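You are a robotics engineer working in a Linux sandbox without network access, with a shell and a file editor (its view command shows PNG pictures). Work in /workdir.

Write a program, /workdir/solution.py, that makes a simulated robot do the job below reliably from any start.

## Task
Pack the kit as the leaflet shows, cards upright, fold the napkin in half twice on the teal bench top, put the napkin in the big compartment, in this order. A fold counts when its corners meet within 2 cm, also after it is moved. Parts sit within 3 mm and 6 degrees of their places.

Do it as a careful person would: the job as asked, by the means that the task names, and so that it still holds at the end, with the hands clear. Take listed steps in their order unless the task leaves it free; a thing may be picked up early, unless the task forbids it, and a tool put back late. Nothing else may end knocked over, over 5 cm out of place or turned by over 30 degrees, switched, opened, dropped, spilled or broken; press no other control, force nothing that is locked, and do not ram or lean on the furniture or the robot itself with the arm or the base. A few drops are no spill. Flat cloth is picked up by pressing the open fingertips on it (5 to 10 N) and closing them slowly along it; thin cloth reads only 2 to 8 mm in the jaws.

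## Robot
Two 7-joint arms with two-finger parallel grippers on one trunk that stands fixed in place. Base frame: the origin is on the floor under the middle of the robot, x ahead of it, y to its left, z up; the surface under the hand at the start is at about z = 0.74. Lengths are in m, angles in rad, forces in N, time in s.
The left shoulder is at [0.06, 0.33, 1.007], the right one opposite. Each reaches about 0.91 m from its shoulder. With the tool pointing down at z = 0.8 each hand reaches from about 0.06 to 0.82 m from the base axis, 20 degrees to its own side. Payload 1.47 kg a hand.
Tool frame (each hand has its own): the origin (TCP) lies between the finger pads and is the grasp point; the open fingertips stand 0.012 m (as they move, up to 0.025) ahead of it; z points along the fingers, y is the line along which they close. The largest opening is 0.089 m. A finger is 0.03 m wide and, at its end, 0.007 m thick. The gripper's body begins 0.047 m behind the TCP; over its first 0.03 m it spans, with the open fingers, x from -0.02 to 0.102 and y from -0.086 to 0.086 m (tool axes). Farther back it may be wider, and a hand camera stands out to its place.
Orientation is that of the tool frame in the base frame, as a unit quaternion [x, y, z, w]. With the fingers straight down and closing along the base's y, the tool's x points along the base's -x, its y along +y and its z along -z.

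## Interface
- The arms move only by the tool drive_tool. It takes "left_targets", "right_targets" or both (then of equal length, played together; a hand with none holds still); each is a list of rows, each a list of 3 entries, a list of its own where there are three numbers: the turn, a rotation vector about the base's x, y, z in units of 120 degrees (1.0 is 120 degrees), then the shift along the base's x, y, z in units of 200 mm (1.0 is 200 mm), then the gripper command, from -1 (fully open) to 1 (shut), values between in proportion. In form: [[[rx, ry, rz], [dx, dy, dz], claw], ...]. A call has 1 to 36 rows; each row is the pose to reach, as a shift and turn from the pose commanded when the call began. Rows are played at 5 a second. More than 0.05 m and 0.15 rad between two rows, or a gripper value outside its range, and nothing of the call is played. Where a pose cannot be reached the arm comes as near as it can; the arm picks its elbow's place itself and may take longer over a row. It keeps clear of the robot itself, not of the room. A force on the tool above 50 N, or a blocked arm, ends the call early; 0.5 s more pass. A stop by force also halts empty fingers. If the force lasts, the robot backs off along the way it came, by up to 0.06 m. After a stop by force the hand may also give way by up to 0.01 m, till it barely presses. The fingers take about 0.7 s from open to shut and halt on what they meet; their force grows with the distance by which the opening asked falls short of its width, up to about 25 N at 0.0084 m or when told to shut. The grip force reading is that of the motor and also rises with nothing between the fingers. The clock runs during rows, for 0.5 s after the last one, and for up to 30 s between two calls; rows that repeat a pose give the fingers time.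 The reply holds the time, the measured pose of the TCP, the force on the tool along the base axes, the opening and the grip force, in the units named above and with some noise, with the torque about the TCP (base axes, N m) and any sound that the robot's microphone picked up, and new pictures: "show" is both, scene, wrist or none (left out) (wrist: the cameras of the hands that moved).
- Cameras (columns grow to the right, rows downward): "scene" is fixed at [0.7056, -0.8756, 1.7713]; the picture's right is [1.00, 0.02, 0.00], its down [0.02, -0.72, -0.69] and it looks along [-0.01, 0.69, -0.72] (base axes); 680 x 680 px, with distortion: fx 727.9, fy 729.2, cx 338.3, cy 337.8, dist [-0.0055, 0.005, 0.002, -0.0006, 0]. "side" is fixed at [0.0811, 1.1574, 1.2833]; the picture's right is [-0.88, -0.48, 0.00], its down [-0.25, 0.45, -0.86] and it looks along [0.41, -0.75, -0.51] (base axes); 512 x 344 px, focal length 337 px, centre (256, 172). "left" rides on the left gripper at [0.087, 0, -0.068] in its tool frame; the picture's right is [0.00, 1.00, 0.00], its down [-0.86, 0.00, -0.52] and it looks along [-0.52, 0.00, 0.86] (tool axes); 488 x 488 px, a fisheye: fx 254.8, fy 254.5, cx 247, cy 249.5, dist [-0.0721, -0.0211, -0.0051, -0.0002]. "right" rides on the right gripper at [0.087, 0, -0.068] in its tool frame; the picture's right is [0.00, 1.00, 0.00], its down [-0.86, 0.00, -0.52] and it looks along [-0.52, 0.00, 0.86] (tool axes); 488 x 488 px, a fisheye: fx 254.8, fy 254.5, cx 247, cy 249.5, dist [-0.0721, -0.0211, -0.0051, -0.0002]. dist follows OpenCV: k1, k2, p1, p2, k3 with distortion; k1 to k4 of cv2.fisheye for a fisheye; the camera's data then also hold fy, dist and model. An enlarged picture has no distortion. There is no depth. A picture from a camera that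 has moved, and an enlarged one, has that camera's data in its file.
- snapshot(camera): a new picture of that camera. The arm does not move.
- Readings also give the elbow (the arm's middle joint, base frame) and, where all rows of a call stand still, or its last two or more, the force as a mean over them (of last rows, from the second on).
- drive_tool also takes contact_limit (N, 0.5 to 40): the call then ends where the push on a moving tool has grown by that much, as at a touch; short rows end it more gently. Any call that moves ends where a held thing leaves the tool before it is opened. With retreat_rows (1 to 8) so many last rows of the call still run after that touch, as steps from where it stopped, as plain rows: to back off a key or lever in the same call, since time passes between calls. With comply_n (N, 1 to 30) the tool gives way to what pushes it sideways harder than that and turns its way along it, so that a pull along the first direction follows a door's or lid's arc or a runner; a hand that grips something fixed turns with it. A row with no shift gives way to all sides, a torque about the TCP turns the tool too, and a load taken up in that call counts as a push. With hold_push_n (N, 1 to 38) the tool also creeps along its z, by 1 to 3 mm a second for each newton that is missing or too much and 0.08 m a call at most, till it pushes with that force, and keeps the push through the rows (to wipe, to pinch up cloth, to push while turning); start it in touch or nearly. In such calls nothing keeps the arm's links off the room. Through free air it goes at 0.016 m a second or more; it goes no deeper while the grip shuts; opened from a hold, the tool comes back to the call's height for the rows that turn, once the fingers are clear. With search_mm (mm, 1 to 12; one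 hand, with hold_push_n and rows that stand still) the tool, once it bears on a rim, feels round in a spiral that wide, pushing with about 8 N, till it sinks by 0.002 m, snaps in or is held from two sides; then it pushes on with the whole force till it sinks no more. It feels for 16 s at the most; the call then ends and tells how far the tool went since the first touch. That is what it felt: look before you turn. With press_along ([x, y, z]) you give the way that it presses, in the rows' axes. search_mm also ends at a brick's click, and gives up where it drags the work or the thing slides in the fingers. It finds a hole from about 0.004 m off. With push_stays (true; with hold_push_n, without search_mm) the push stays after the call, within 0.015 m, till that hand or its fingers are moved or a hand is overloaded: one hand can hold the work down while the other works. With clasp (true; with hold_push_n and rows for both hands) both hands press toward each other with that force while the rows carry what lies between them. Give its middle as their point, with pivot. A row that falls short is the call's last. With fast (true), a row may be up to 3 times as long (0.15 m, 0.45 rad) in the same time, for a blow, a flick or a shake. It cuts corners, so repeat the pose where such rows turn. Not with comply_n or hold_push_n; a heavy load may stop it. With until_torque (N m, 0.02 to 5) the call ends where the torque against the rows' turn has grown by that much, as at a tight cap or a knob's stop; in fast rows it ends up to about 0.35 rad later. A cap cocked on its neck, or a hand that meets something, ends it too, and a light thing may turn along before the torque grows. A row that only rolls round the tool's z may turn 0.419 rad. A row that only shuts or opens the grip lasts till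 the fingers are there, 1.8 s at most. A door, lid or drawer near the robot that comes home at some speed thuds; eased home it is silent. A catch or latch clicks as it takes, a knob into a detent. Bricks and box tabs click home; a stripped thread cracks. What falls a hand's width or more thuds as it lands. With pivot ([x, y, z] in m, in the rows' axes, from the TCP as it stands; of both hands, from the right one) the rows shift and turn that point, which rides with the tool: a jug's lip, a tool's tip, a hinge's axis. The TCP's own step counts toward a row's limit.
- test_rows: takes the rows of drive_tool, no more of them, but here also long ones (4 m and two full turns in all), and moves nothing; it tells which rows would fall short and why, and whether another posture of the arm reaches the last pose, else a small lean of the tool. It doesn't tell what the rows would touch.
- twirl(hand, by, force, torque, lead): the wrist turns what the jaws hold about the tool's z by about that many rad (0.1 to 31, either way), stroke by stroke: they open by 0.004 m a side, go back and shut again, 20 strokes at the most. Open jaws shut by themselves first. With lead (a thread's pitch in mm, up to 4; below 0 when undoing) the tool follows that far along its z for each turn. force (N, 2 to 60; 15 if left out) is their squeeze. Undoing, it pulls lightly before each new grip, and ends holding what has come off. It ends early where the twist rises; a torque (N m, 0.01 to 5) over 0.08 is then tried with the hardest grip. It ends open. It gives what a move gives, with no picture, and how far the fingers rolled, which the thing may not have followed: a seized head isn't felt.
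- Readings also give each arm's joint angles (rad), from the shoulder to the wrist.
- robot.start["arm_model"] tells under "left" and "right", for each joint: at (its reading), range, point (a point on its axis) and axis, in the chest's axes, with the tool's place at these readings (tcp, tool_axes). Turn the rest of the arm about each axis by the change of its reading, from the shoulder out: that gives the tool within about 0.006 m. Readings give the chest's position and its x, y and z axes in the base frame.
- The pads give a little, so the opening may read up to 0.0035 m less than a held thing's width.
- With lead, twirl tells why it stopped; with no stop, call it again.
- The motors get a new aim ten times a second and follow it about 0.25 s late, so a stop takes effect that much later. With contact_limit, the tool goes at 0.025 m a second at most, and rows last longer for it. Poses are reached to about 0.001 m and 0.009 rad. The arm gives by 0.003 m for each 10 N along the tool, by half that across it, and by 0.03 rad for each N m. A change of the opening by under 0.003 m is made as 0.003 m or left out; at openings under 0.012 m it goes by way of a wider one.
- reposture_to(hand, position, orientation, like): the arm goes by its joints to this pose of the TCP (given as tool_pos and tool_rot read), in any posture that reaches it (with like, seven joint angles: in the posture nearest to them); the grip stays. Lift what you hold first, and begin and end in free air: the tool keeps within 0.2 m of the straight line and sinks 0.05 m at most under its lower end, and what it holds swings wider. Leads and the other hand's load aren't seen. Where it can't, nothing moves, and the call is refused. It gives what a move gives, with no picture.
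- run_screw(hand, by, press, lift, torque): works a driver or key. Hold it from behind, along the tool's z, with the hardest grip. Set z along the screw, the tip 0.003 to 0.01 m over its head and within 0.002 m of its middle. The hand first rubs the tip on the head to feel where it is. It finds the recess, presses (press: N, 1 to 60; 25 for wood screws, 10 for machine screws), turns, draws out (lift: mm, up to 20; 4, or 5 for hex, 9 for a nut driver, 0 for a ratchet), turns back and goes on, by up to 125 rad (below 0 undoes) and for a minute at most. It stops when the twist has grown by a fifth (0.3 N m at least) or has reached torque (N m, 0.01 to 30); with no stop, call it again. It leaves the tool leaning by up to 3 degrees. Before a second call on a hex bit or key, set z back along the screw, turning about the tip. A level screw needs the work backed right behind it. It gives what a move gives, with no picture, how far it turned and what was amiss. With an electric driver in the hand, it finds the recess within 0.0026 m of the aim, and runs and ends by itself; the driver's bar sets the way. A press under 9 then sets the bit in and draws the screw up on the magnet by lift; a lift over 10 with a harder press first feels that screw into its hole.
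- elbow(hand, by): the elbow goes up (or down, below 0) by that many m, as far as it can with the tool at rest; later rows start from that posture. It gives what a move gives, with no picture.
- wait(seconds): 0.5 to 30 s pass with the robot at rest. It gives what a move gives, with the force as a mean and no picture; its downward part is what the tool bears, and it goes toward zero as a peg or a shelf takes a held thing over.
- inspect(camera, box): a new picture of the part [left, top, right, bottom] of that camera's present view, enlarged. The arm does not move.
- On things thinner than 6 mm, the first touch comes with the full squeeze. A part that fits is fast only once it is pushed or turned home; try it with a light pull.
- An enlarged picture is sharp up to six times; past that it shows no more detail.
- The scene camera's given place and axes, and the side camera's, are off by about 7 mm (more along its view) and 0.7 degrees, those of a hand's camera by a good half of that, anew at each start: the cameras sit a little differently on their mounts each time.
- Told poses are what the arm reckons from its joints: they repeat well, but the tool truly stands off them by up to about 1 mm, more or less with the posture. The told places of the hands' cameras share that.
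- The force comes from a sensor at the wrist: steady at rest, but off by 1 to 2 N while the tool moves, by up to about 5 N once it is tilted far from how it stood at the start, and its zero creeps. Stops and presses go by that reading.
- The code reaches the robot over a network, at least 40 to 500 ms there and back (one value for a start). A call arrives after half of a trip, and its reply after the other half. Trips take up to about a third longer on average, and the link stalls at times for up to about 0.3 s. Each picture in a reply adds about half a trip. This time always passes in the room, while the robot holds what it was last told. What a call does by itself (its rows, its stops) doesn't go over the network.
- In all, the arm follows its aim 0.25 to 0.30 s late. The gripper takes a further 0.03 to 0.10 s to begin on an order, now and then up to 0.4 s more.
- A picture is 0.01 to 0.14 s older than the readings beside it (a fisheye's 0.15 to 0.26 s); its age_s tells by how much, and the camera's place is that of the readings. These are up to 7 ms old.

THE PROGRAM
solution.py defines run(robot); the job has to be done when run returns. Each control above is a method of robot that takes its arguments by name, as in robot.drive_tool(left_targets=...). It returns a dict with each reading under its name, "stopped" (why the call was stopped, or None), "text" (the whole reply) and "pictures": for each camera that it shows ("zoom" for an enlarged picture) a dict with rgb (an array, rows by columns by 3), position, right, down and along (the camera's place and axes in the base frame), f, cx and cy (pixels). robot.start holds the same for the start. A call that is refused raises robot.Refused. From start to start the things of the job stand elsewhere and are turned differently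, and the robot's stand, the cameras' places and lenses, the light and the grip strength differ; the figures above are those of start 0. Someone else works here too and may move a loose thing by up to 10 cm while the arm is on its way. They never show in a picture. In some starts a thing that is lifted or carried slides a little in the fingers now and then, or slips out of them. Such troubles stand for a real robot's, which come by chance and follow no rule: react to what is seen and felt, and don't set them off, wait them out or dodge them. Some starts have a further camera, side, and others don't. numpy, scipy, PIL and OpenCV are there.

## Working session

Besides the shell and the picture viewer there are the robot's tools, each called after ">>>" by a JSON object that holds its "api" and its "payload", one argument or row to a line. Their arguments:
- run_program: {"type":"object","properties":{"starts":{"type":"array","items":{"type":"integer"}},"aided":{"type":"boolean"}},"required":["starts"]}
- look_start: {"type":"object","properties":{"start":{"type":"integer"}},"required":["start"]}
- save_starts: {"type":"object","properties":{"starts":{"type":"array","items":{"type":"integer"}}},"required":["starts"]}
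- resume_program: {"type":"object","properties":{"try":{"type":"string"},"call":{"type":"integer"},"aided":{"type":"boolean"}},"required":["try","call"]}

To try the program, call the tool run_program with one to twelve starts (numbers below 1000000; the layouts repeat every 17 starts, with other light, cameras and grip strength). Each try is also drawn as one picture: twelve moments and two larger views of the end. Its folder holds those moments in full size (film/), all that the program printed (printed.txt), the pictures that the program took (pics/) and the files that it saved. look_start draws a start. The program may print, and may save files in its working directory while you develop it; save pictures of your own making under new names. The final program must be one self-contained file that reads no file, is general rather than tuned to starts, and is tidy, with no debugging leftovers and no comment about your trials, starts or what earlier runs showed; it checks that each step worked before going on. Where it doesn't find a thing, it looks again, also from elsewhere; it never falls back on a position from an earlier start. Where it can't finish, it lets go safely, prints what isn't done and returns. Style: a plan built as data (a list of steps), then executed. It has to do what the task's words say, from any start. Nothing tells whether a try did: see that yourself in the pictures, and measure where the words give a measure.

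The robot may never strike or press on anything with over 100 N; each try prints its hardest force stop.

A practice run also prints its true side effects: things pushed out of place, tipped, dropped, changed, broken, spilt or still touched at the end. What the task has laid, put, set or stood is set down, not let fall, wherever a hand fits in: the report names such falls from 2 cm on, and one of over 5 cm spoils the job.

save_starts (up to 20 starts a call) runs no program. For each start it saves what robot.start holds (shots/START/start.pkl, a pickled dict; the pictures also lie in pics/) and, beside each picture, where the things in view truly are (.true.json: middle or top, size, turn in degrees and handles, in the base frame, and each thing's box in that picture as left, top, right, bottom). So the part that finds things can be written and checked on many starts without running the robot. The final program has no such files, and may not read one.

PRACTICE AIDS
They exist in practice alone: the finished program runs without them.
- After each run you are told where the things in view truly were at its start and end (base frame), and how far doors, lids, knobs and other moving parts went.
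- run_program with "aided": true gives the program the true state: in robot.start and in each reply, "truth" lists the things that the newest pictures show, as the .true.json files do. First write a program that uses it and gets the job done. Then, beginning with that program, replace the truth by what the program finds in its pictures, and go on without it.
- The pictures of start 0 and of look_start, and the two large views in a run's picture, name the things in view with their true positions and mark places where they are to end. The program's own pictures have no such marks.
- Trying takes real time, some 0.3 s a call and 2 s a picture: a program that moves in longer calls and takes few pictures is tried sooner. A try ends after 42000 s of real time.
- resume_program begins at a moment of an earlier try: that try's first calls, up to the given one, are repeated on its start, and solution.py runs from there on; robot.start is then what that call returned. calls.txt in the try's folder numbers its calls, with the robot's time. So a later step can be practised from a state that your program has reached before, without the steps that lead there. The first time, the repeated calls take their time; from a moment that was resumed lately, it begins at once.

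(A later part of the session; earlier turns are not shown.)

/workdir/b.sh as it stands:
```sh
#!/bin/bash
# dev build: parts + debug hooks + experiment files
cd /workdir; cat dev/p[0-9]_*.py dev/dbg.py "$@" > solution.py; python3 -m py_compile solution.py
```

```bash
cd /workdir && cat dev/p8_fold.py dev/e6.py dev/e7.py dev/res.py dev/cal.py dev/dbg.py
```

```text
INSET = 0.02        # from a cloth's edge to the middle of the fingertips
LEAN = rad(4)       # hands that work back to back lean this much toward each other


def tips_at(point, yaw, tilt, width):
    """The tool pose that has the fingertips just on this point."""
    pose = tool(point, yaw, tilt)
    return pose + (0.015 * abs(np.sin(tilt)) * UP - fingertip(width) * pose.R[:, 2])


def see_napkin(rig, near, height=0.4):
    """Looks down on the napkin, first over the given point and then round it."""
    hand = rig.left
    rig.right.go(rig.right.rest)
    hand.grip(OPEN)
    spots = [near + np.array(shift) for shift in ([0, 0, 0], [0, 0.15, 0], [-0.15, -0.15, 0], [0.1, 0, 0])]
    for _ in range(7):
        spot = np.clip(spots.pop(0), [0.36, -0.3, BENCH], [0.68, 0.65, BENCH])
        hand.go(overhead(spot, 0, height), hold=3)
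        view = hand.look()
        cloth = find_cloth(view)
        if cloth:
            pixels = view.project(cloth.outline)
            if view.inside(pixels, 12).all() and not sample(cv2.dilate(gripper_mask(view), np.ones((9, 9))), pixels).any():
                return cloth
            spots.insert(0, cloth.frame.p)
            height = min(0.48, height + 0.03)
        if not spots:
            break
    raise Trouble('the napkin is not to be seen whole')


def pinch(rig, grips, opening, layers, scoop=None):
    """Presses each hand's open fingertips on the cloth and closes them; tells if all layers were caught.

    With scoop, a direction, the fingertip ahead that way pins the cloth and the other sweeps the edge up to it.
    """
    hands, poses = list(grips), {}
    for hand, (point, yaw, tilt) in grips.items():
        point = point + (0.003 + 0.002 * layers) * UP
        poses[hand] = tips_at(point, yaw, tilt, opening)
        if scoop is not None:
            poses[hand] = Pose(point, turn(rad(3) * np.cross(scoop, UP))) @ (poses[hand] + -point)
    middle = np.mean([pose.p for pose in poses.values()], 0)
    apart = {hand: (pose.p - middle) * max(0, 0.1 / (norm(pose.p - middle) + 1e-9) - 1) for hand, pose in poses.items()}
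    rig.grip(hands, opening)
    rig.go({hand: pose + (0.07 * UP + apart[hand]) for hand, pose in poses.items()})
    rig.move({hand: [pose + 0.02 * UP, pose] for hand, pose in poses.items()}, pace=0.025)
    widths = [opening] * 6 + list(np.linspace(opening, 0, 6 + int(opening / 0.01))[1:]) + [0] * 2
    slide = np.zeros(3) if scoop is None else scoop / 2
    stopped = rig.play({hand: [hand.pose + slide * (opening - max(width, 0.006)) for width in widths[1:] + [0]] for hand in hands},
                       {hand: [claw_for(width) for width in widths] for hand in hands}, hold_push_n=7.5, press_along=[0, 0, -1])
    print('pinch', stopped, [(h.name, h.width, float(h.read('contact_force')[2]), float(h.read('finger_force')), ((h.pose.p - poses[h].p) * 1000).round(1).tolist()) for h in hands])
    for h in hands: h.look(h.pose(corners([-.02, -.025, .0], [.03, .025, .04])))
    return all(hand.width > 0.001 * layers for hand in hands)


def let_go(rig, hands):
    rig.grip(hands, 0.03, rows=3)
    rig.move({hand: [hand.arm.eased(hand.pose + 0.1 * UP)] for hand in hands})


def pair_frame(rig):
    """A frame between the fingertips of both hands, with x from the right to the left one."""
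    right, left = (hand.pose([0, 0, fingertip(0)]) for hand in (rig.right, rig.left))
    return upright((right + left) / 2, bearing(left - right))


def hang_and_lay(rig, length, end, way, lift=0.02, run=0.04, stretch=0.0):
    """Lifts the pinched cloth till it hangs, and draws it out flat along the way till the hands are at the end."""
    frame = pair_frame(rig)
    spread = {rig.left: stretch / 2, rig.right: -stretch / 2}
    rig.move({hand: [hand.arm.eased(hand.pose + (0.03 * UP + spread[hand] * frame.R[:, 0]))] for hand in rig.hands}, pace=0.02)
    frame = pair_frame(rig)
    grips = {hand: frame.inv() @ hand.pose for hand in rig.hands}
    top = end.p[2] + length + lift
    touch = end + ((length - 0.016) * (UP - way) - run * way)
    begin = touch + (0.02 * UP - 0.02 * way)
    print('hang', rig.carry(grips, between(frame, [frame.at_height(top), begin.at_height(top)], 0.03) + [begin.at_height(top)] * 2))
    probe(rig, 'hang'); rig.left.look(rig.left.pose(corners([-.02, -.03, .0], [.03, .03, .1]))); print([(h.width, float(h.read('finger_force'))) for h in rig.hands])
    print('lay', rig.carry(grips, between(begin.at_height(top), [begin, touch, end + (0.016 * UP - 0.02 * way), end], 0.02)))
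    probe(rig, 'laid')
    let_go(rig, rig.hands)


def wall_line(box):
    """The y of the box's left side at its widest."""
    return box([[-0.18, 0.118, 0], [0.18, 0.118, 0]])[:, 1].max()


def first_grips(rig, cloth):
    right, left = cloth.line(np.pi / 2, 0.5, INSET)
    yaw = bearing(left - right)
    return {rig.right: (right, yaw, LEAN), rig.left: (left, yaw, 0.0)}


def draw_napkin_near(rig, box, cloth):
    """Slides the napkin toward the robot till the right hand reaches the middle of its edge."""
    if rig.right.arm.spare(tips_at(*first_grips(rig, cloth)[rig.right], 0)) > 0.012:
        return cloth
    point, far = cloth.line(0, 0.5, INSET)
    hand = rig.left
    if pinch(rig, {hand: (point, bearing(far - point), 0.0)}, 0.036, 1):
        end = tips_at([0.32, wall_line(box) + 0.17, BENCH + 0.006], 0.0, 0.0, 0)
        hand.move(hand.pose + 0.005 * UP, end, pace=0.02)
    let_go(rig, [hand])
    return see_napkin(rig, hand.pose.p + [0.14, 0, 0])


def fold_first(rig, box, cloth):
    grips = first_grips(rig, cloth)
    across, along = cloth.sides(np.pi / 2)[::-1]
    assert pinch(rig, grips, 0.036, 1)
    slack = along.max() - 2 * INSET - norm(grips[rig.left][0] - grips[rig.right][0])
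    strip = upright([0.43, wall_line(box) + 0.14, BENCH + 0.005], rad(20))
    way = -strip.R[:, 1]
    hang_and_lay(rig, across.mean() / 2, strip + across.mean() / 4 * way, way, stretch=np.clip(slack - 0.004, 0, 0.03))
    return see_napkin(rig, strip.p)


def back_to_back(rig, right, left):
    yaw = bearing(left - right)
    return {rig.right: (right, yaw + np.pi, -LEAN), rig.left: (left, yaw, -LEAN)}


def fold_second(rig, box, cloth):
    length = cloth.sides(rad(110))[1].mean() / 2
    assert pinch(rig, back_to_back(rig, *cloth.line(rad(110), 0.5, INSET)), 0.066, 2)
    square = upright([0.42, wall_line(box) + 0.135, BENCH + 0.006], rad(105))
    way = square.R[:, 1]
    hang_and_lay(rig, length, square + length / 2 * way, way)
    return see_napkin(rig, square.p, 0.32)


def stow_napkin(rig, box, cloth):
    length, tab, opening = cloth.sides(rad(110))[1].mean(), 0.024, 0.034
    right, left = cloth.line(rad(110), 1 - (tab + 0.003) / length, INSET)
    inward = heading(bearing(left - right) - np.pi / 2)
    pinch(rig, back_to_back(rig, *(np.array([right, left]) - (0.003 + opening / 2) * inward)), opening, 4, inward)
    hanging = length - tab
    end = upright(box(BAY + [length / 2 - hanging - 0.004, 0, 0.008]), box.yaw + np.pi / 2 + rad(3))
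    hang_and_lay(rig, hanging + 0.005, end, -box.R[:, 0], lift=0.07, run=0.01)
def run(robot):
    rig = Rig(robot); L, R = rig.left, rig.right
    for k in rig.hands: k.reposture(k.rest)
    box = calib(L)
    try:
        cloth = see_napkin(rig, box([0, 0.36, 0]))
        for step in (draw_napkin_near, fold_first, fold_second, stow_napkin):
            cloth = step(rig, box, cloth); own(rig, step.__name__)
            if cloth: print((cloth.sides(0) * 1000).round().ravel(), rig.reading['clock'])
        R.go(R.rest); L.go(overhead(box(BAY), -0.4, 0.3), hold=3); L.look(); own(rig, 'end')
    finally: dump()
def trial(rig, corner, inward, side, tab, roll, force=7.5, gap=0.008):
    h = rig.left; w = tab + gap; yaw = bearing(side)
    point = corner - INSET * side + (tab - w / 2) * inward + 0.007 * UP
    g = Pose(point, turn(rad(roll) * np.cross(inward, UP) * -1)) @ (tips_at(point, yaw, -LEAN, w) + -point)
    tipsz = [round(g([0, s * w / 2, 0.022])[2] * 1000 - 740, 1) for s in np.array([1, -1]) * np.sign(g.R[:, 1] @ inward)]
    h.grip(w); h.go(g + 0.03 * UP, BENCH + 0.07); h.move(g, pace=0.025)
    widths = [w] * 6 + list(np.linspace(w, 0, 9)[1:]) + [0] * 2
    s = h.play([h.pose + inward / 2 * (w - max(x, 0.004)) for x in widths[1:] + [0]], [claw_for(x) for x in widths], hold_push_n=force, press_along=[0, 0, -1])
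    print((tab, roll, force), 'in/out z', tipsz, s, h.width, h.read('contact_force')[2], end=' '); a = h.pose
    h.move(a + 0.025 * UP, pace=0.01, hold=1); print(h.width, h.read('finger_force'), end='')
    TAG[0] = f'{tab} {roll} {force}'; h.look(h.pose(corners([-.02, -.03, .0], [.03, .03, .055])))
    h.move(a + 0.004 * UP, pace=0.01); h.grip(0.03); h.move(h.pose + 0.03 * UP); h.look(h.pose(corners([-.02, -.03, .0], [.03, .03, .055])))
def run(robot):
    rig = resumed(robot); L = rig.left; L.fix = np.array([-0.0582, 0.8308, -4.7095, 3.5468, -2.5983, 0.7815]) / 1000
    cloth = find_cloth(L.look()); LOG.clear(); ax = cloth.facing(rad(20)).R; C = nap = None
    for k, (tab, roll) in enumerate([(0.022, 4), (0.022, 0), (0.022, 8), (0.032, 3), (0.016, 5)]):
        C = np.array(things(rig.reading)['napkin']['own_corners']); C[:, 2] = BENCH
        trial(rig, (C[0] + C[3]) / 2 if k % 2 == 0 else (C[1] + C[2]) / 2, ax[:, 0] * (-1 if k % 2 == 0 else 1), ax[:, 1], tab, roll); own(rig, '')
    dump()

START0 = {'stopped': None, 'clock': 0.0, 'left_tool_pos': [0.483, 0.2813, 1.0037], 'left_tool_rot': [-0.001, 1.0, 0.0, 0.0], 'left_contact_force': [0.0, 0.0, 0.0], 'left_wrist_torque': [0.0, 0.0, 0.0], 'left_gripper_width': 0.0887, 'left_finger_force': 0.0, 'left_joint angles': [1.356, -0.407, -1.084, 2.1, -0.377, 1.262, -2.712], 'left_elbow': [0.085, 0.4309, 1.2859], 'right_tool_pos': [0.4727, -0.6407, 1.0144], 'right_tool_rot': [-0.001, 1.0, -0.001, -0.001], 'right_contact_force': [0.0, 0.0, 0.0], 'right_wrist_torque': [0.0, 0.0, 0.0], 'right_gripper_width': 0.0887, 'right_finger_force': 0.0, 'right_joint angles': [-0.599, 0.131, -0.051, 1.745, 0.005, 1.265, 2.491], 'right_elbow': [0.133, -0.3829, 1.291], 'chest position': [-0.0, 0.0, 1.0071], 'chest axes': [[1.0, 0.0004, 0.0],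 [-0.0004, 1.0, 0.0], [0.0, 0.0, 1.0]], 'pictures': {'left': {'position': [0.3976, 0.2801, 1.0717], 'right': [-0.0011, 1.0, 0.0005], 'down': [0.8564, 0.0006, 0.5162], 'along': [0.5162, 0.0009, -0.8564], 'f': 254.8, 'cx': 247.0, 'cy': 249.5, 'fy': 254.5, 'dist': [-0.0721, -0.0211, -0.0051, -0.0002], 'model': 'fisheye', 'age_s': 0.23, 'rgb': None}, 'right': {'position': [0.3866, -0.6411, 1.0828], 'right': [-0.0019, 1.0, -0.0015], 'down': [0.857, 0.0024, 0.5152], 'along': [0.5152, -0.0002, -0.857], 'f': 254.8, 'cx': 247.0, 'cy': 249.5, 'fy': 254.5, 'dist': [-0.0721, -0.0211, -0.0051, -0.0002], 'model': 'fisheye', 'age_s': 0.183, 'rgb': None}}, 'arm_model': {'left': {'at': [1.35664, -0.40719, -1.08367, 2.09981, -0.37664, 1.2624, -2.71242], 'range': [[-3.05433, 3.05433], [-2.02458, 2.05949], [-3.05433, 3.05433], [-0.05236, 3.15905], [-3.05433, 3.05433], [-1.65806, 3.10669], [-3.05433, 3.05433]], 'point': [[0.06, 0.33, 0.0], [0.06, 0.33, 0.0], [0.0353, 0.4434, 0.269], [0.0855, 0.4312, 0.2788], [0.414, 0.3124, 0.2435], [0.414, 0.3124, 0.2435], [0.4832, 0.2809, 0.1466]], 'axis': [[0.0, 0.0, -1.0], [0.9772, 0.2125, 0.0], [0.0842, -0.3871, -0.9182], [0.285, 0.8923, -0.35], [-0.8668, 0.3959, 0.3034], [0.4156, 0.9096, 0.0005], [-0.0003, -0.0004, 1.0]], 'slides': [False, False, False, False, False, False, False], 'tcp': [0.4832, 0.281, -0.0032], 'tool_axes': [[-1.0, -0.0006, -0.0003], [-0.0006, 1.0, 0.0004], [0.0003, 0.0004, -1.0]]}, 'right': {'at': [-0.59812, 0.1316, -0.05009, 1.74585, 0.00454, 1.26449, 2.49058], 'range': [[-3.05433, 3.05433], [-2.02458, 2.05949], [-3.05433, 3.05433], [-0.05236, 3.15905], [-3.05433, 3.05433], [-1.65806, 3.10669], [-3.05433, 3.05433]], 'point': [[0.06, -0.33, 0.0], [0.06, -0.33, 0.0], [0.0918, -0.3516, 0.2905], [0.1332, -0.3831, 0.2836], [0.4121, -0.5944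, 0.2542], [0.4121, -0.5944, 0.2542], [0.4725, -0.6405, 0.1572]], 'axis': [[0.0, 0.0, 1.0], [0.5632, 0.8264, 0.0], [0.1084, -0.0739, 0.9914], [0.6035, 0.7973, -0.0066], [0.759, -0.577, -0.3016], [0.6046, 0.7965, -0.0022], [-0.0014, -0.0017, -1.0]], 'slides': [False, False, False, False, False, False, False], 'tcp': [0.4723, -0.6408, 0.0074], 'tool_axes': [[-1.0, -0.0017, 0.0014], [-0.0017, 1.0, -0.0017], [-0.0014, -0.0017, -1.0]]}}}
def resumed(robot):
    now = dict(robot.start); robot.start = START0; rig = Rig(robot); rig.note(now)
    for h in rig.hands:
        h.lens.rgb = np.zeros((488, 488, 3), np.uint8); h.claw = claw_for(h.width) if h.width > 0.012 else 1.0
    return rig
def calib(h):
    h.go(viewpoint([0.58, 0.15 * h.side, BENCH], -0.3 * h.side, rad(20), 0.45), hold=2); box = find_box(h.look())
    az = h.arm.azimuth(box.p); V = []
    for yaw, tilt, dist, du in ((0, 31, .36, -.04), (-45, 15, .3, -0.05), (45, 15, .3, -0.05), (0, 45, .3, 0.08), (0, 20, .22, -0.02)):
        h.move(viewpoint(box([du, 0, 0.02]), az + rad(yaw), rad(tilt), dist), hold=2); V.append(h.look(box(corners([-.18, -.12, .02], [.18, .12, .03]))))
    h.grip(0.06); v = h.look(h.pose(corners([-.015, -.04, -.01], [.015, .04, .025])))
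    h.fix, box, met = solve_mount(V, v, box); print(h.name, h.fix * 1000, met)
    h.go(h.rest); del LOG[-7:]; return box
def shot(rig, cam='scene', tag=None):
    try: r = rig.note(rig.robot.snapshot(camera=cam)); LOG.append(dict(rgb=r['pictures'][cam]['rgb'], tag=tag or cam))
    except rig.robot.Refused: pass
def own(rig, tag):
    if 'truth' in rig.reading and 'napkin' in things(rig.reading):
        t = things(rig.reading)['napkin']; print(tag, (np.array(t['own_corners']) * 1000).round().astype(int).tolist(), t['lies_open'])
def probe(rig, tag):
    if tag == 'hang': shot(rig, 'side', tag)
    own(rig, tag)


# ---- dev only
import pickle
LOG = []
TAG = ['']
_look = Hand.look
def look(self, *a, **k):
    v = _look(self, *a, **k)
    import sys
    LOG.append(dict(rgb=v.rgb, tag=TAG[0] or sys._getframe(1).f_code.co_name, hand=self.name, told=(v.told.p, v.told.R), tcp=(v.tcp.p, v.tcp.R), f=v.f, c=v.c, model=v.model, k=v.k,
                    width=v.width, fix=self.fix.copy(), truth=self.rig.reading.get('truth'), joints=self.read('joint angles'), meas=(self.pose.p, self.pose.R), clock=self.rig.reading.get('clock')))
    return v
Hand.look = look
def dump(): pickle.dump(LOG, open('log.pkl', 'wb'))
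def things(r): return {t['name']: t for t in (r['truth']['things'] if isinstance(r['truth'], dict) else r['truth'])}
np.set_printoptions(precision=4, suppress=True, linewidth=160)
```

```bash
cd /workdir && cat dev/p2_edges.py dev/p3_kit.py dev/p7_napkin.py dev/lib.py dev/show.py dev/mkresume.py
```

```text
# ---------------------------------------------------------------- fitting outlines to pictures

def edge(a, b, outward, sign=0, step=0.004):
    """Rows of point, tangent, outward direction and sign (+1: brighter outward, 0: either)."""
    a, b = np.array(a, float), np.array(b, float)
    count = max(2, int(norm(b - a) / step))
    points = a + (b - a) * ((np.arange(count) + 0.5) / count)[:, None]
    return np.hstack([points, np.tile([*unit(b - a), *outward, sign], (count, 1))])


def ring(centre, radius, sign=0, count=28):
    angles = (np.arange(count) + 0.3) * 2 * np.pi / count
    out = np.stack([np.cos(angles), np.sin(angles), 0 * angles], 1)
    return np.hstack([centre + radius * out, np.cross(UP, out), out, np.full((count, 1), sign)])


def gripper_mask(view):
    """The pixels that the hand's own fingers and body may cover."""
    half = view.width / 2
    tip = fingertip(view.width) + 0.0015
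    lumps = [corners([-0.04, -0.05, -0.09], [0.022, 0.05, -0.042])]
    for side in (-1, 1):
        lumps += [corners([-0.0165, half - 0.001, tip - 0.04], [0.0165, half + 0.0082, tip]) * [1, side, 1],
                  corners([-0.012, half, tip - 0.05], [0.012, half + 0.014, tip - 0.018]) * [1, side, 1],
                  corners([-0.02, half - 0.002, -0.06], [0.02, half + 0.03, tip - 0.036]) * [1, side, 1]]
    return cover(view, [view.tcp(lump) for lump in lumps])


def fingertip(width):
    """How far the fingertips stand ahead of the TCP."""
    return np.sqrt(0.055 ** 2 - (width / 2 - 0.01) ** 2) - 0.031


def cover(view, lumps, mask=None):
    """Marks the pixels covered by convex lumps, each given by its corners."""
    mask = np.zeros(view.rgb.shape[:2], np.uint8) if mask is None else mask
    for lump in lumps:
        lump = np.vstack([lump, (lump + np.roll(lump, 1, 0)) / 2, (lump + np.roll(lump, 2, 0)) / 2])
        ahead = (lump - view.eye.p) @ view.eye.R[:, 2] > 0.01
        if ahead.sum() > 2:
            pixels = np.clip(view.project(lump[ahead]), -4000, 4000)
            cv2.fillConvexPoly(mask, cv2.convexHull(pixels.round().astype(np.int32)), 1)
    return mask


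def across(view, rows, eye, mask):
    """The rows of an outline that can be seen, with their pixels, normals and pixels per metre."""
    pixels = view.project(rows[:, :3], eye)
    along = unit(view.project(rows[:, :3] + 1e-4 * rows[:, 3:6], eye) - pixels)
    normals = along[:, ::-1] * [-1, 1]
    outward = ((view.project(rows[:, :3] + 1e-4 * rows[:, 6:9], eye) - pixels) * normals).sum(1)
    normals *= np.where(outward < 0, -1, 1)[:, None]
    seen = view.inside(pixels, 5) & (sample(mask, pixels) == 0) & ((rows[:, :3] - eye.p) @ eye.R[:, 2] > 0.02)
    scale = view.f[0] / np.median(norm(rows[:, :3] - eye.p, axis=1)) if len(rows) else 1.0
    return rows[seen], pixels[seen], normals[seen], scale


def contrast(change, signs):
    """The strength of an edge from the change of colour over it."""
    either = norm(change, axis=-1) / np.sqrt(3)
    return np.where(signs == 0, either, signs * change.mean(-1))


def trace(view, rows, eye, mask, reach):
    """Looks for the picture's edge within reach (m) of each point of the outline."""
    rows, pixels, normals, scale = across(view, rows, eye, mask)
    reach = max(reach * scale, 2.5)
    step = max(0.5, reach / 16)
    image = cv2.GaussianBlur(view.rgb.astype(np.float32), (0, 0), max(0.7, step))
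    offsets = np.arange(-int(reach / step) - 2, int(reach / step) + 3) * step
    line = pixels[:, None] + normals[:, None] * offsets[:, None]
    sideways = 1.5 * normals[:, None, ::-1] * [-1, 1]
    colours = sum(sample(image, line + k * sideways) for k in (-1, 0, 1)) / 3
    change = (colours[:, 3:] - colours[:, :-3]) * 120 / (colours[:, 3:] + colours[:, :-3] + 60).mean(-1, keepdims=True)
    strength = contrast(change, rows[:, 9:10])
    offsets = (offsets[3:] + offsets[:-3]) / 2
    peaks = strength[:, 1:-1] * (strength[:, 1:-1] >= np.maximum(strength[:, :-2], strength[:, 2:]))
    best = (np.sqrt(np.maximum(peaks, 0)) * np.exp(-(offsets[1:-1] / reach) ** 2)).argmax(1) + 1
    a, b, c = (strength[np.arange(len(best)), best + k] for k in (-1, 0, 1))
    shift = offsets[best] + step * np.clip((a - c) / np.minimum(2 * (a - 2 * b + c), -1e-6), -1, 1)
    weight = np.clip((b - 2.5) / 5, 0, 1) * (b >= np.maximum(a, c))
    return rows[:, :3], pixels + normals * shift[:, None], normals, weight, scale


def fit(terms, spread, reaches, start=None):
    """Finds the small changes x that lay outlines onto the edges in pictures.

    A term is (view, mask, outline, eye): eye(x) is the camera's pose in the outline's frame, and
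    outline(eye) the rows to look for. spread tells how far each entry of x may be from zero.
    Returns x, the share of the outlines that was met, and how many points were in view.
    """
    spread = np.array(spread, float)
    x = np.zeros(len(spread)) if start is None else np.array(start, float)
    for reach in reaches:
        marks = [trace(view, outline(eye(x)), eye(x), mask, reach) for view, mask, outline, eye in terms]
        weights = np.concatenate([mark[3] for mark in marks])
        scales = np.concatenate([np.full(len(mark[3]), mark[4]) for mark in marks])
        if len(weights) < 8:
            return x, 0.0, len(weights)

        def misses(x):
            return np.concatenate([((view.project(mark[0], eye(x)) - mark[1]) * mark[2]).sum(1)
                                   for (view, _, _, eye), mark in zip(terms, marks)])

        miss = misses(x)
        J = np.stack([(misses(x + 1e-5 * e) - miss) / 1e-5 for e in np.eye(len(x))], 1)
        change = np.zeros(len(x))
        for softness in (1, 0.5, 0.25, 0.25):
            w = weights / (1 + ((miss + J @ change) / np.maximum(0.6, softness * reach * scales)) ** 2) ** 2
            change = -np.linalg.solve(J.T @ (J * w[:, None]) + np.diag(spread ** -2), J.T @ (w * miss) + x / spread ** 2)
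        x = x + change
    met = (weights > 0.2) & (abs(miss + J @ change) < np.maximum(1.0, 0.0005 * scales))
    return x, met.mean(), len(met)


# ---------------------------------------------------------------- colours

def tones(view):
    """Each pixel's redness, blueness and brightness in logarithms, relative to the bench top."""
    logs = np.log(cv2.GaussianBlur(view.rgb.astype(np.float32), (0, 0), 0.7) + 10)
    tone = np.dstack([logs[..., 0] - logs[..., 1], logs[..., 2] - logs[..., 1], logs.mean(2)])
    spots = tone[::4, ::4].reshape(-1, 3)
    teal = spots[(spots[:, 0] < -0.2) & (spots[:, 1] > -0.22)]
    return tone - (np.median(teal, 0) if len(teal) > 50 else np.median(spots, 0))


def likeness(tone, colour):
    """From 0 to 1, how well the tones agree with a colour given as ranges."""
    low, high = np.array(colour).T
    return np.exp(-((np.maximum(0, np.maximum(low - tone, tone - high)) / [0.07, 0.07, 0.14]) ** 2).sum(-1))


class Chart:
    """What several views show over a part of the bench, as maps at chosen heights."""

    def __init__(self, views, low, high, cell=0.003):
        self.cell = cell
        xs, ys = (np.arange(low[k], high[k], cell) for k in (0, 1))
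        self.grid = np.stack([*np.meshgrid(xs, ys, indexing='ij'), np.full((len(xs), len(ys)), BENCH)], -1)
        self.views = [(view, tones(view), gripper_mask(view)) for view in views]
        self.layers = {}

    def seen(self, height):
        """For each view, the tones of the cells at this height and which cells it shows."""
        if height not in self.layers:
            self.layers[height] = []
            for view, tone, mask in self.views:
                pixels = view.project(self.grid + height * UP)
                seen = view.inside(pixels) & (sample(mask, pixels) == 0)
                self.layers[height].append((sample(tone, pixels), seen))
        return self.layers[height]

    def layer(self, height, colour):
        """How much the views agree that each cell at this height has the colour."""
        votes = sum(likeness(tone, colour) * seen for tone, seen in self.seen(height))
        count = sum(seen for _, seen in self.seen(height))
        return ((votes / np.maximum(count, 1.15)) ** 2).astype(np.float32)

    def stencil(self, size, yaw):
        """Averages over a disc (one size) or rectangle (two), less a band round it."""
        reach = int((norm(size) / 2 + 0.02) / self.cell)
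        spots = np.stack(np.meshgrid(*[np.arange(-reach, reach + 1) * self.cell] * 2, indexing='ij'), -1)
        if len(size) == 1:
            beyond = norm(spots, axis=-1) - size[0] / 2
        else:
            beyond = (abs(spots @ turn([0, 0, yaw])[:2, :2]) - np.array(size) / 2).max(-1)
        inner = np.clip(0.5 - beyond / self.cell, 0, 1)
        band = (beyond > 0.003) & (beyond < 0.013)
        return (inner / inner.sum() - band / band.sum()).astype(np.float32)

    def guesses(self, patches, count, allowed=None):
        """The likeliest poses of a thing with these patches (height, colour, size), with their scores."""
        yaws = [0.0] if len(patches[0][2]) == 1 else rad(np.arange(-90, 90, 3))
        maps = [self.layer(height, colour) for height, colour, _ in patches]
        scores = np.array([sum(cv2.filter2D(layer, -1, self.stencil(patch[2], yaw), borderType=cv2.BORDER_CONSTANT)
                               for layer, patch in zip(maps, patches)) / len(maps) for yaw in yaws])
        best = scores.max(0) * (1 if allowed is None else allowed)
        found = []
        for _ in range(count):
            cell = np.unravel_index(best.argmax(), best.shape)
            found.append((upright(self.grid[cell], yaws[scores[:, cell[0], cell[1]].argmax()]), float(best[cell])))
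            best[norm(self.grid - self.grid[cell], axis=-1) < 0.02] = -1
        return found


# ---------------------------------------------------------------- the kit

# Colours as ranges of redness, blueness and brightness relative to the bench top.
GREEN = ((0.0, 0.2), (-0.8, -0.38), (-0.1, 0.7))
YELLOW = ((0.38, 0.55), (-1.1, -0.55), (0.2, 0.8))
RED = ((0.85, 1.5), (-0.42, -0.12), (-0.35, 0.3))
BLACK = ((0.28, 0.4), (-0.05, 0.03), (-0.95, -0.25))
WHITE = ((0.22, 0.34), (-0.03, 0.04), (0.7, 1.1))
IVORY = ((0.27, 0.37), (-0.14, -0.07), (0.0, 0.9))
WOOD = ((0.4, 0.53), (-0.3, -0.19), (-0.15, 0.7))
GOLD = ((0.42, 0.58), (-0.92, -0.62), (-0.55, 0.35))
AMBER = ((0.56, 0.9), (-0.6, -0.14), (-0.8, 0.05))
FOREST = ((-0.16, 0.08), (-0.23, -0.14), (-0.95, 0.1))
WALNUT = ((0.4, 0.56), (-0.18, -0.07), (-0.8, -0.15))

# The box's frame: x runs toward the holes, y to the left, and z starts on the bench.
FLOOR, TRAY, RIM, LEDGE = 0.006, 0.0222, 0.036, 0.0175
BACK_ROW, FRONT_ROW, PITCH = 0.1442, 0.0883, 0.053
HOLES = ([(BACK_ROW, (1.5 - k) * PITCH, r) for k, r in enumerate((0.021, 0.021, 0.019, 0.0175))]
         + [(FRONT_ROW, (1.5 - k) * PITCH, 0.016) for k in range(4)])
SLOT_LINE = -0.1729
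SLOTS = ((0.0359, 0.0916, 0.004), (-0.0577, 0.0495, 0.005))     # middle, length, width
GUIDE_LINE = 0.0555
BAY = np.array([-0.055, 0.0, FLOOR])                            # the middle of the big compartment
BOX_PATCHES = [(0.03, WOOD, (0.346, 0.236))]


def box_rows():
    far, near, half, wall = 0.18, -0.1656, 0.11775, 0.0075
    rows = [ring([x, y, TRAY], r, 1) for x, y, r in HOLES]
    for x, out in ((far, 1), (near, -1)):
        rows += [edge([x, -0.114, RIM], [x, 0.114, RIM], [out, 0, 0], -1, 0.006),
                 edge([x - out * wall, -0.105, RIM], [x - out * wall, 0.105, RIM], [-out, 0, 0], -1, 0.006)]
    for out in (-1, 1):
        rows.append(edge([near + 0.004, out * half, RIM], [far - 0.004, out * half, RIM], [0, out, 0], -1, 0.006))
        for y, length, width in SLOTS:
            x, end = SLOT_LINE + out * width / 2, y + out * length / 2
            rows += [edge([x, y - length / 2 + 0.002, LEDGE], [x, y + length / 2 - 0.002, LEDGE], [out, 0, 0], 1, 0.003),
                     edge([SLOT_LINE - 0.001, end, LEDGE], [SLOT_LINE + 0.001, end, LEDGE], [0, out, 0], 1, 0.0006)]
    return np.vstack(rows)


BOX_ROWS = box_rows()


def box_outline(eye):
    """The box's edges that stand out from this place: rims seen against what lies beyond, holes, slots."""
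    points, sight = BOX_ROWS[:, :3], eye.p - BOX_ROWS[:, :3]
    at_rim = points + sight * ((RIM - points[:, 2]) / sight[:, 2])[:, None]
    rim = (points[:, 2] == RIM) & ((sight * BOX_ROWS[:, 6:9]).sum(1) < -0.005)
    hole = (points[:, 2] == TRAY) & (at_rim[:, 0] < 0.170) & (abs(at_rim[:, 1]) < 0.108)
    slot = (points[:, 2] == LEDGE) & (at_rim[:, 0] < -0.1675)
    return BOX_ROWS[rim | hole | slot]


def finger_rows(width):
    """The edges of the fingers against the background, in the tool frame."""
    half, tip = width / 2, 0.0187
    rows = []
    for s in (-1, 1):
        rows += [edge([0.015, s * (half + 0.007), tip - 0.014], [0.015, s * (half + 0.007), tip - 0.001], [0, s, 0], 1, 0.0006),
                 edge([0.015, s * (half + 0.0026), tip], [0.015, s * (half + 0.0064), tip], [0, 0, 1], 1, 0.0002)]
    return np.vstack(rows)


def flat(x):
    """A change of (x, y, yaw) as a nudge of a pose."""
    return [x[0], x[1], 0, 0, 0, x[2]]


def find_box(view):
    """The box's pose from one wide picture, or None."""
    best = (0.45, None)
    mask = gripper_mask(view)
    for pose, _ in Chart([view], (0.2, -0.55), (1.0, 0.45), 0.005).guesses(BOX_PATCHES, 2):
        for half_turn in (0, np.pi):
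            guess = pose.nudged(flat([0, 0, half_turn])).nudged(flat([-0.007, 0, 0]))
            term = (view, mask, box_outline, lambda x: guess.nudged(flat(x)).inv() @ view.eye.nudged(x[3:]))
            x, met, count = fit([term], [0.01, 0.01, 0.05] + [0.003] * 6, (0.012, 0.008, 0.005, 0.003))
            if met > best[0] and count > 150:
                best = (met, guess.nudged(flat(x)))
    return best[1]


def solve_mount(views, finger_view, box):
    """The camera's offset from its told place, the box's pose, and how well both outlines were met."""
    def box_eye(k, view):
        return lambda x: box.nudged([*x[6:9], 0, 0, x[9]]).inv() @ view.told.nudged(x[:6] + x[10 + 6 * k:16 + 6 * k])

    spread = [0.005] * 3 + [0.007] * 3 + [0.01, 0.01, 0.0005, 0.03] + ([0.0003] * 3 + [0.0004] * 3) * len(views)
    terms = [(view, gripper_mask(view), box_outline, box_eye(k, view)) for k, view in enumerate(views)]
    x, _, _ = fit(terms, spread, (0.009, 0.007, 0.005, 0.003, 0.002))
    rows, clear = finger_rows(finger_view.width), np.zeros(finger_view.rgb.shape[:2], np.uint8)
    mount = finger_view.tcp.inv() @ finger_view.told
    terms.append((finger_view, clear, lambda eye: rows, lambda x: mount.nudged(x[:6])))
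    x, met, _ = fit(terms, spread, (0.003, 0.002, 0.0015, 0.001), x)
    fingers_met = fit([(finger_view, clear, lambda eye: rows, lambda _: mount.nudged(x[:6]))], [1], [0.001])[1]
    return x[:6], box.nudged([*x[6:8], 0, 0, 0, x[9]]), min(met, fingers_met)


# ---------------------------------------------------------------- the napkin

class Cloth:
    """The napkin's outline on the bench."""

    def __init__(self, outline):
        self.outline = outline
        middle, _, angle = cv2.minAreaRect((outline[:, :2] / MM).astype(np.float32))
        self.frame = upright([middle[0] * MM, middle[1] * MM, BENCH], rad(angle))

    def facing(self, angle):
        """Its frame, with x along the side nearest to this heading."""
        return upright(self.frame.p, angle + wrap(self.frame.yaw - angle, np.pi / 2))

    def corners(self, angle):
        """Its corners in that frame's order: back right, front right, front left, back left."""
        local = self.facing(angle).inv()(self.outline)
        return np.array([self.outline[np.argsort(local @ [x, y, 0])[-2:]].mean(0)
                         for x, y in ((-1, -1), (1, -1), (1, 1), (-1, 1))])

    def sides(self, angle):
        """The lengths of its two sides along the heading, and of the two across it."""
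        points = self.corners(angle)
        return norm(points - np.roll(points, -1, 0), axis=1)[[0, 2, 1, 3]].reshape(2, 2)

    def line(self, angle, share, inset):
        """Two points inset from its edges on a line along the heading, at this share of its width from the right."""
        points = self.corners(angle)
        back, front = points[:2] + share * (points[:1:-1] - points[:2])
        frame = upright((back + front) / 2, bearing(front - back))
        x, y, _ = frame.inv()(self.outline).T
        near = (abs(y) < 0.015) & (abs(x) > 0.35 * norm(front - back))
        ends = [np.median(x[near & (x * side > 0)]) if (near & (x * side > 0)).any()
                else side * norm(front - back) / 2 for side in (-1, 1)]
        return frame([[ends[0] + inset, 0, 0], [ends[1] - inset, 0, 0]])


def find_cloth(view, height=0.002):
    """The outline of the red and white check in one picture, or None."""
    def disc(cells):
        return cv2.getStructuringElement(cv2.MORPH_ELLIPSE, (cells, cells))

    chart = Chart([view], view.eye.p - 0.5, view.eye.p + 0.5, 0.0015)
    (tone, seen), = chart.seen(height)
    plain = seen & (tone[..., 1] > -0.13)
    red = cv2.morphologyEx((plain & (tone[..., 0] > 0.6)).astype(np.uint8), cv2.MORPH_OPEN, disc(3))
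    check = cv2.morphologyEx(cv2.morphologyEx(red, cv2.MORPH_CLOSE, disc(25)), cv2.MORPH_OPEN, disc(25))
    if not check.any():
        return None
    white = np.percentile(tone[..., 0][check > 0], 10)
    cloth = (plain & (tone[..., 0] > 0.6 * white)).astype(np.uint8) & cv2.dilate(check, disc(45)) & cv2.dilate(red, disc(33))
    cloth = cv2.morphologyEx(cv2.morphologyEx(cloth, cv2.MORPH_CLOSE, disc(3)), cv2.MORPH_OPEN, np.ones((3, 3)))
    cells = max(cv2.findContours(cloth, cv2.RETR_EXTERNAL, cv2.CHAIN_APPROX_NONE)[0], key=cv2.contourArea)
    return Cloth(chart.grid[cells[:, 0, 1], cells[:, 0, 0]]) if cv2.contourArea(cells) * chart.cell ** 2 > 0.008 else None
import sys, glob, pickle, time, json
sys.path.insert(0, '/workdir/dev')
from show import *
for _f in sorted(glob.glob('/workdir/dev/p[0-9]_*.py')): exec(compile(open(_f).read(), _f, 'exec'))
np.set_printoptions(precision=2, suppress=True, linewidth=170)
def mkview(l, fix=None):
    R = l['told'][1]
    v = View(dict(rgb=l['rgb'], position=l['told'][0], right=R[:, 0], down=R[:, 1], along=R[:, 2], f=l['f'][0], fy=l['f'][1], cx=l['c'][0] + .5, cy=l['c'][1] + .5, model=l['model'], dist=l['k']), None, Pose(*l['tcp']), l['width'])
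    v.eye = v.told.nudged(l['fix'] if fix is None else fix); v.l = l
    return v
def truth(start, cam='scene'):
    T = {}
    for f in glob.glob(f'/workdir/shots/{start % 17}/pics/*.true.json'):
        T.update({t['name']: t for t in json.load(open(f))['things']})
    return T
def tbox(T): return upright([*T['gift box']['centre'][:2], BENCH], rad(T['gift box']['yaw'] + 90))
def draw(view, rows, eye, mask=None, reach=0.001, k=2):
    im = cv2.resize(view.rgb, None, fx=k, fy=k, interpolation=cv2.INTER_CUBIC)
    mask = np.zeros(view.rgb.shape[:2], np.uint8) if mask is None else mask
    m = cv2.resize(mask, None, fx=k, fy=k); im[(m > 0) & (cv2.erode(m, np.ones((3, 3))) == 0)] = (0, 255, 255)
    P, px, n, w, sc = trace(view, rows, eye, mask, reach)
    for p in view.project(P, eye): cv2.circle(im, tuple(np.round((p + .5) * k - .5).astype(int)), 2, (0, 255, 0), -1)
    for p in px[w > 0.2]: cv2.circle(im, tuple(np.round((p + .5) * k - .5).astype(int)), 1, (255, 0, 0), -1)
    return im
import sys, pickle, glob, cv2, numpy as np
def last_run(k=-1): return sorted(glob.glob('/workdir/runs/*'))[k]
def load(run=None):
    run = run or last_run()
    if not str(run).startswith('/'): run = glob.glob('/workdir/runs/%03d_*' % int(run))[0]
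    return pickle.load(open(glob.glob(run + '/**/log.pkl', recursive=True)[0], 'rb'))
def mont(ims, cols, out='/tmp/m1.png', size=488, labels=None):
    rows = (len(ims) + cols - 1) // cols
    M = np.zeros((rows * size, cols * size, 3), np.uint8)
    for k, i in enumerate(ims):
        if i.ndim == 2: i = np.dstack([i] * 3)
        s = size / max(i.shape[:2]); i = cv2.resize(np.ascontiguousarray(i.astype(np.uint8)), None, fx=s, fy=s, interpolation=cv2.INTER_AREA if s < 1 else cv2.INTER_CUBIC)[:size, :size].copy()
        if labels: cv2.putText(i, str(labels[k]), (4, 16), 0, 0.55, (255, 0, 255), 2)
        M[k // cols * size:k // cols * size + i.shape[0], k % cols * size:k % cols * size + i.shape[1]] = i
    cv2.imwrite(out, M[..., ::-1])
if __name__ == '__main__':
    L = load(sys.argv[1] if len(sys.argv) > 1 and sys.argv[1] != '-' else None)
    idx = eval(sys.argv[2]) if len(sys.argv) > 2 else range(len(L))
    idx = [i for i in idx if i < len(L)]
    cols = int(sys.argv[3]) if len(sys.argv) > 3 else 4
    size = int(sys.argv[4]) if len(sys.argv) > 4 else 488
    mont([L[i]['rgb'] for i in idx], cols, size=size, labels=[f"{i} {L[i]['tag']}" for i in idx])
# writes dev/res.py: what a resumed dev run needs from the start reply (arm model, camera data)
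import sys, pickle, numpy as np
s = pickle.load(open(f'/workdir/shots/{sys.argv[1]}/start.pkl', 'rb'))
def plain(x):
    if isinstance(x, dict): return {k: plain(v) for k, v in x.items() if k not in ('rgb', 'text')}
    return x.tolist() if isinstance(x, np.ndarray) else x
s = plain(s); s['pictures'] = {k: dict(s['pictures'][k], rgb=None) for k in ('left', 'right')}
open('/workdir/dev/res.py', 'w').write(f'''
START0 = {s!r}
def resumed(robot):
    now = dict(robot.start); robot.start = START0; rig = Rig(robot); rig.note(now)
    for h in rig.hands:
        h.lens.rgb = np.zeros((488, 488, 3), np.uint8); h.claw = claw_for(h.width) if h.width > 0.012 else 1.0
    return rig
''')
```

View /workdir/start0/pics/000_scene.png

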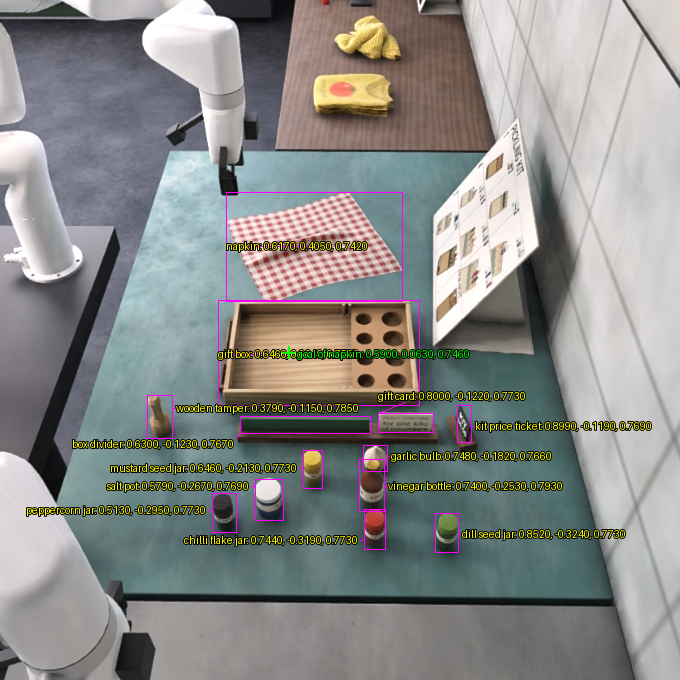

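```bash
cd /workdir && sed -i 's/np.cross(inward, UP) \* -1/np.cross(inward, UP)/; s/\[(0.022, 4), (0.022, 0), (0.022, 8), (0.032, 3), (0.016, 5)\]/[(0.022, 5), (0.022, 9), (0.028, 6), (0.018, 8)]/' dev/e7.py && ./b.sh dev/cal.py dev/res.py dev/e7.py && echo ok
```

```text
ok
```

>>> {"api": "resume_program", "payload": {
  "try": "015_start0",
  "call": 46,
  "aided": true
}}

```text
start 0: the program ran to its end; ended at 157 s after 41 calls; force stops 0; side effects: none; picture: runs/021_start0/film.png
truly, at the start (base frame, m): gift box middle [0.646, 0.064, 0.758], turned -89.0 degrees; dill seed jar middle [0.852, -0.324, 0.773], turned 113.0 degrees; mustard seed jar middle [0.646, -0.213, 0.773], turned -30.0 degrees; chilli flake jar middle [0.744, -0.319, 0.773], turned -59.0 degrees; peppercorn jar middle [0.513, -0.295, 0.773], turned 111.0 degrees; garlic bulb middle [0.748, -0.182, 0.766], turned 120.0 degrees; salt pot middle [0.579, -0.267, 0.769], turned -10.0 degrees; vinegar bottle middle [0.74, -0.253, 0.793], turned 151.0 degrees; wooden tamper middle [0.379, -0.115, 0.785], turned -33.0 degrees; box divider middle [0.63, -0.123, 0.767], turned 0.0 degrees; gift card middle [0.8, -0.122, 0.773], turned 0.0 degrees; kit price ticket middle [0.899, -0.119, 0.769], turned -76.0 degrees; napkin middle [0.617, 0.405, 0.742], its own corners [[0.417, 0.49, 0.741], [0.532, 0.207, 0.741], [0.819, 0.317, 0.741], [0.699, 0.609, 0.741]], 93% lying open; teal bench top top [0.663, 0.19, 0.74], turned -90.0 degrees; big compartment top [0.59, 0.063, 0.746], turned -89.0 degrees; cup tread middle [0.538, -0.71, 0.746], turned -90.0 degrees
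truly, at the end (base frame, m): gift box middle [0.646, 0.064, 0.758], turned -89.0 degrees; dill seed jar middle [0.852, -0.324, 0.773], turned 113.0 degrees; mustard seed jar middle [0.646, -0.213, 0.773], turned -30.0 degrees; chilli flake jar middle [0.744, -0.319, 0.773], turned -59.0 degrees; peppercorn jar middle [0.513, -0.295, 0.773], turned 111.0 degrees; garlic bulb middle [0.748, -0.182, 0.766], turned 120.0 degrees; salt pot middle [0.579, -0.267, 0.769], turned -10.0 degrees; vinegar bottle middle [0.74, -0.253, 0.793], turned 151.0 degrees; wooden tamper middle [0.379, -0.115, 0.785], turned -33.0 degrees; box divider middle [0.63, -0.123, 0.767], turned 0.0 degrees; gift card middle [0.8, -0.122, 0.773], turned 0.0 degrees; kit price ticket middle [0.899, -0.119, 0.769], turned -76.0 degrees; napkin middle [0.43, 0.322, 0.742], its own corners [[0.546, 0.443, 0.753], [0.26, 0.341, 0.742], [0.258, 0.342, 0.741], [0.545, 0.442, 0.741]], 49% lying open; teal bench top top [0.663, 0.19, 0.74], turned -90.0 degrees; big compartment top [0.59, 0.063, 0.746], turned -89.0 degrees; cup tread middle [0.538, -0.71, 0.746], turned -90.0 degrees
(0.022, 5, 7.5) in/out z [np.float64(11.1), np.float64(8.5)] None 0.0015 8.8 0.0015 24.7 [[547, 442, 750], [260, 342, 742], [256, 342, 741], [548, 440, 741]] 0.5
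(0.022, 9, 7.5) in/out z [np.float64(12.1), np.float64(7.4)] out of reach: row 3 (row 3: the arm would meet the robot's body; short by 0.0 m and 0.0 rad) 0.0295 0.2 0.0 20.6 [[547, 442, 750], [260, 342, 742], [256, 342, 741], [548, 440, 741]] 0.5
(0.028, 6, 7.5) in/out z [np.float64(11.3), np.float64(7.6)] None 0.002 7.0 0.002 25.0 [[546, 443, 753], [260, 342, 742], [256, 342, 741], [545, 442, 741]] 0.5
(0.018, 8, 7.5) in/out z [np.float64(11.7), np.float64(8.1)] None 0.0 7.7 0.0 20.0 [[546, 443, 753], [260, 341, 742], [258, 342, 741], [545, 442, 741]] 0.49
```

```bash
cd /workdir && python3 dev/show.py - "range(8)" 4 380
```

```text
(no output)
```

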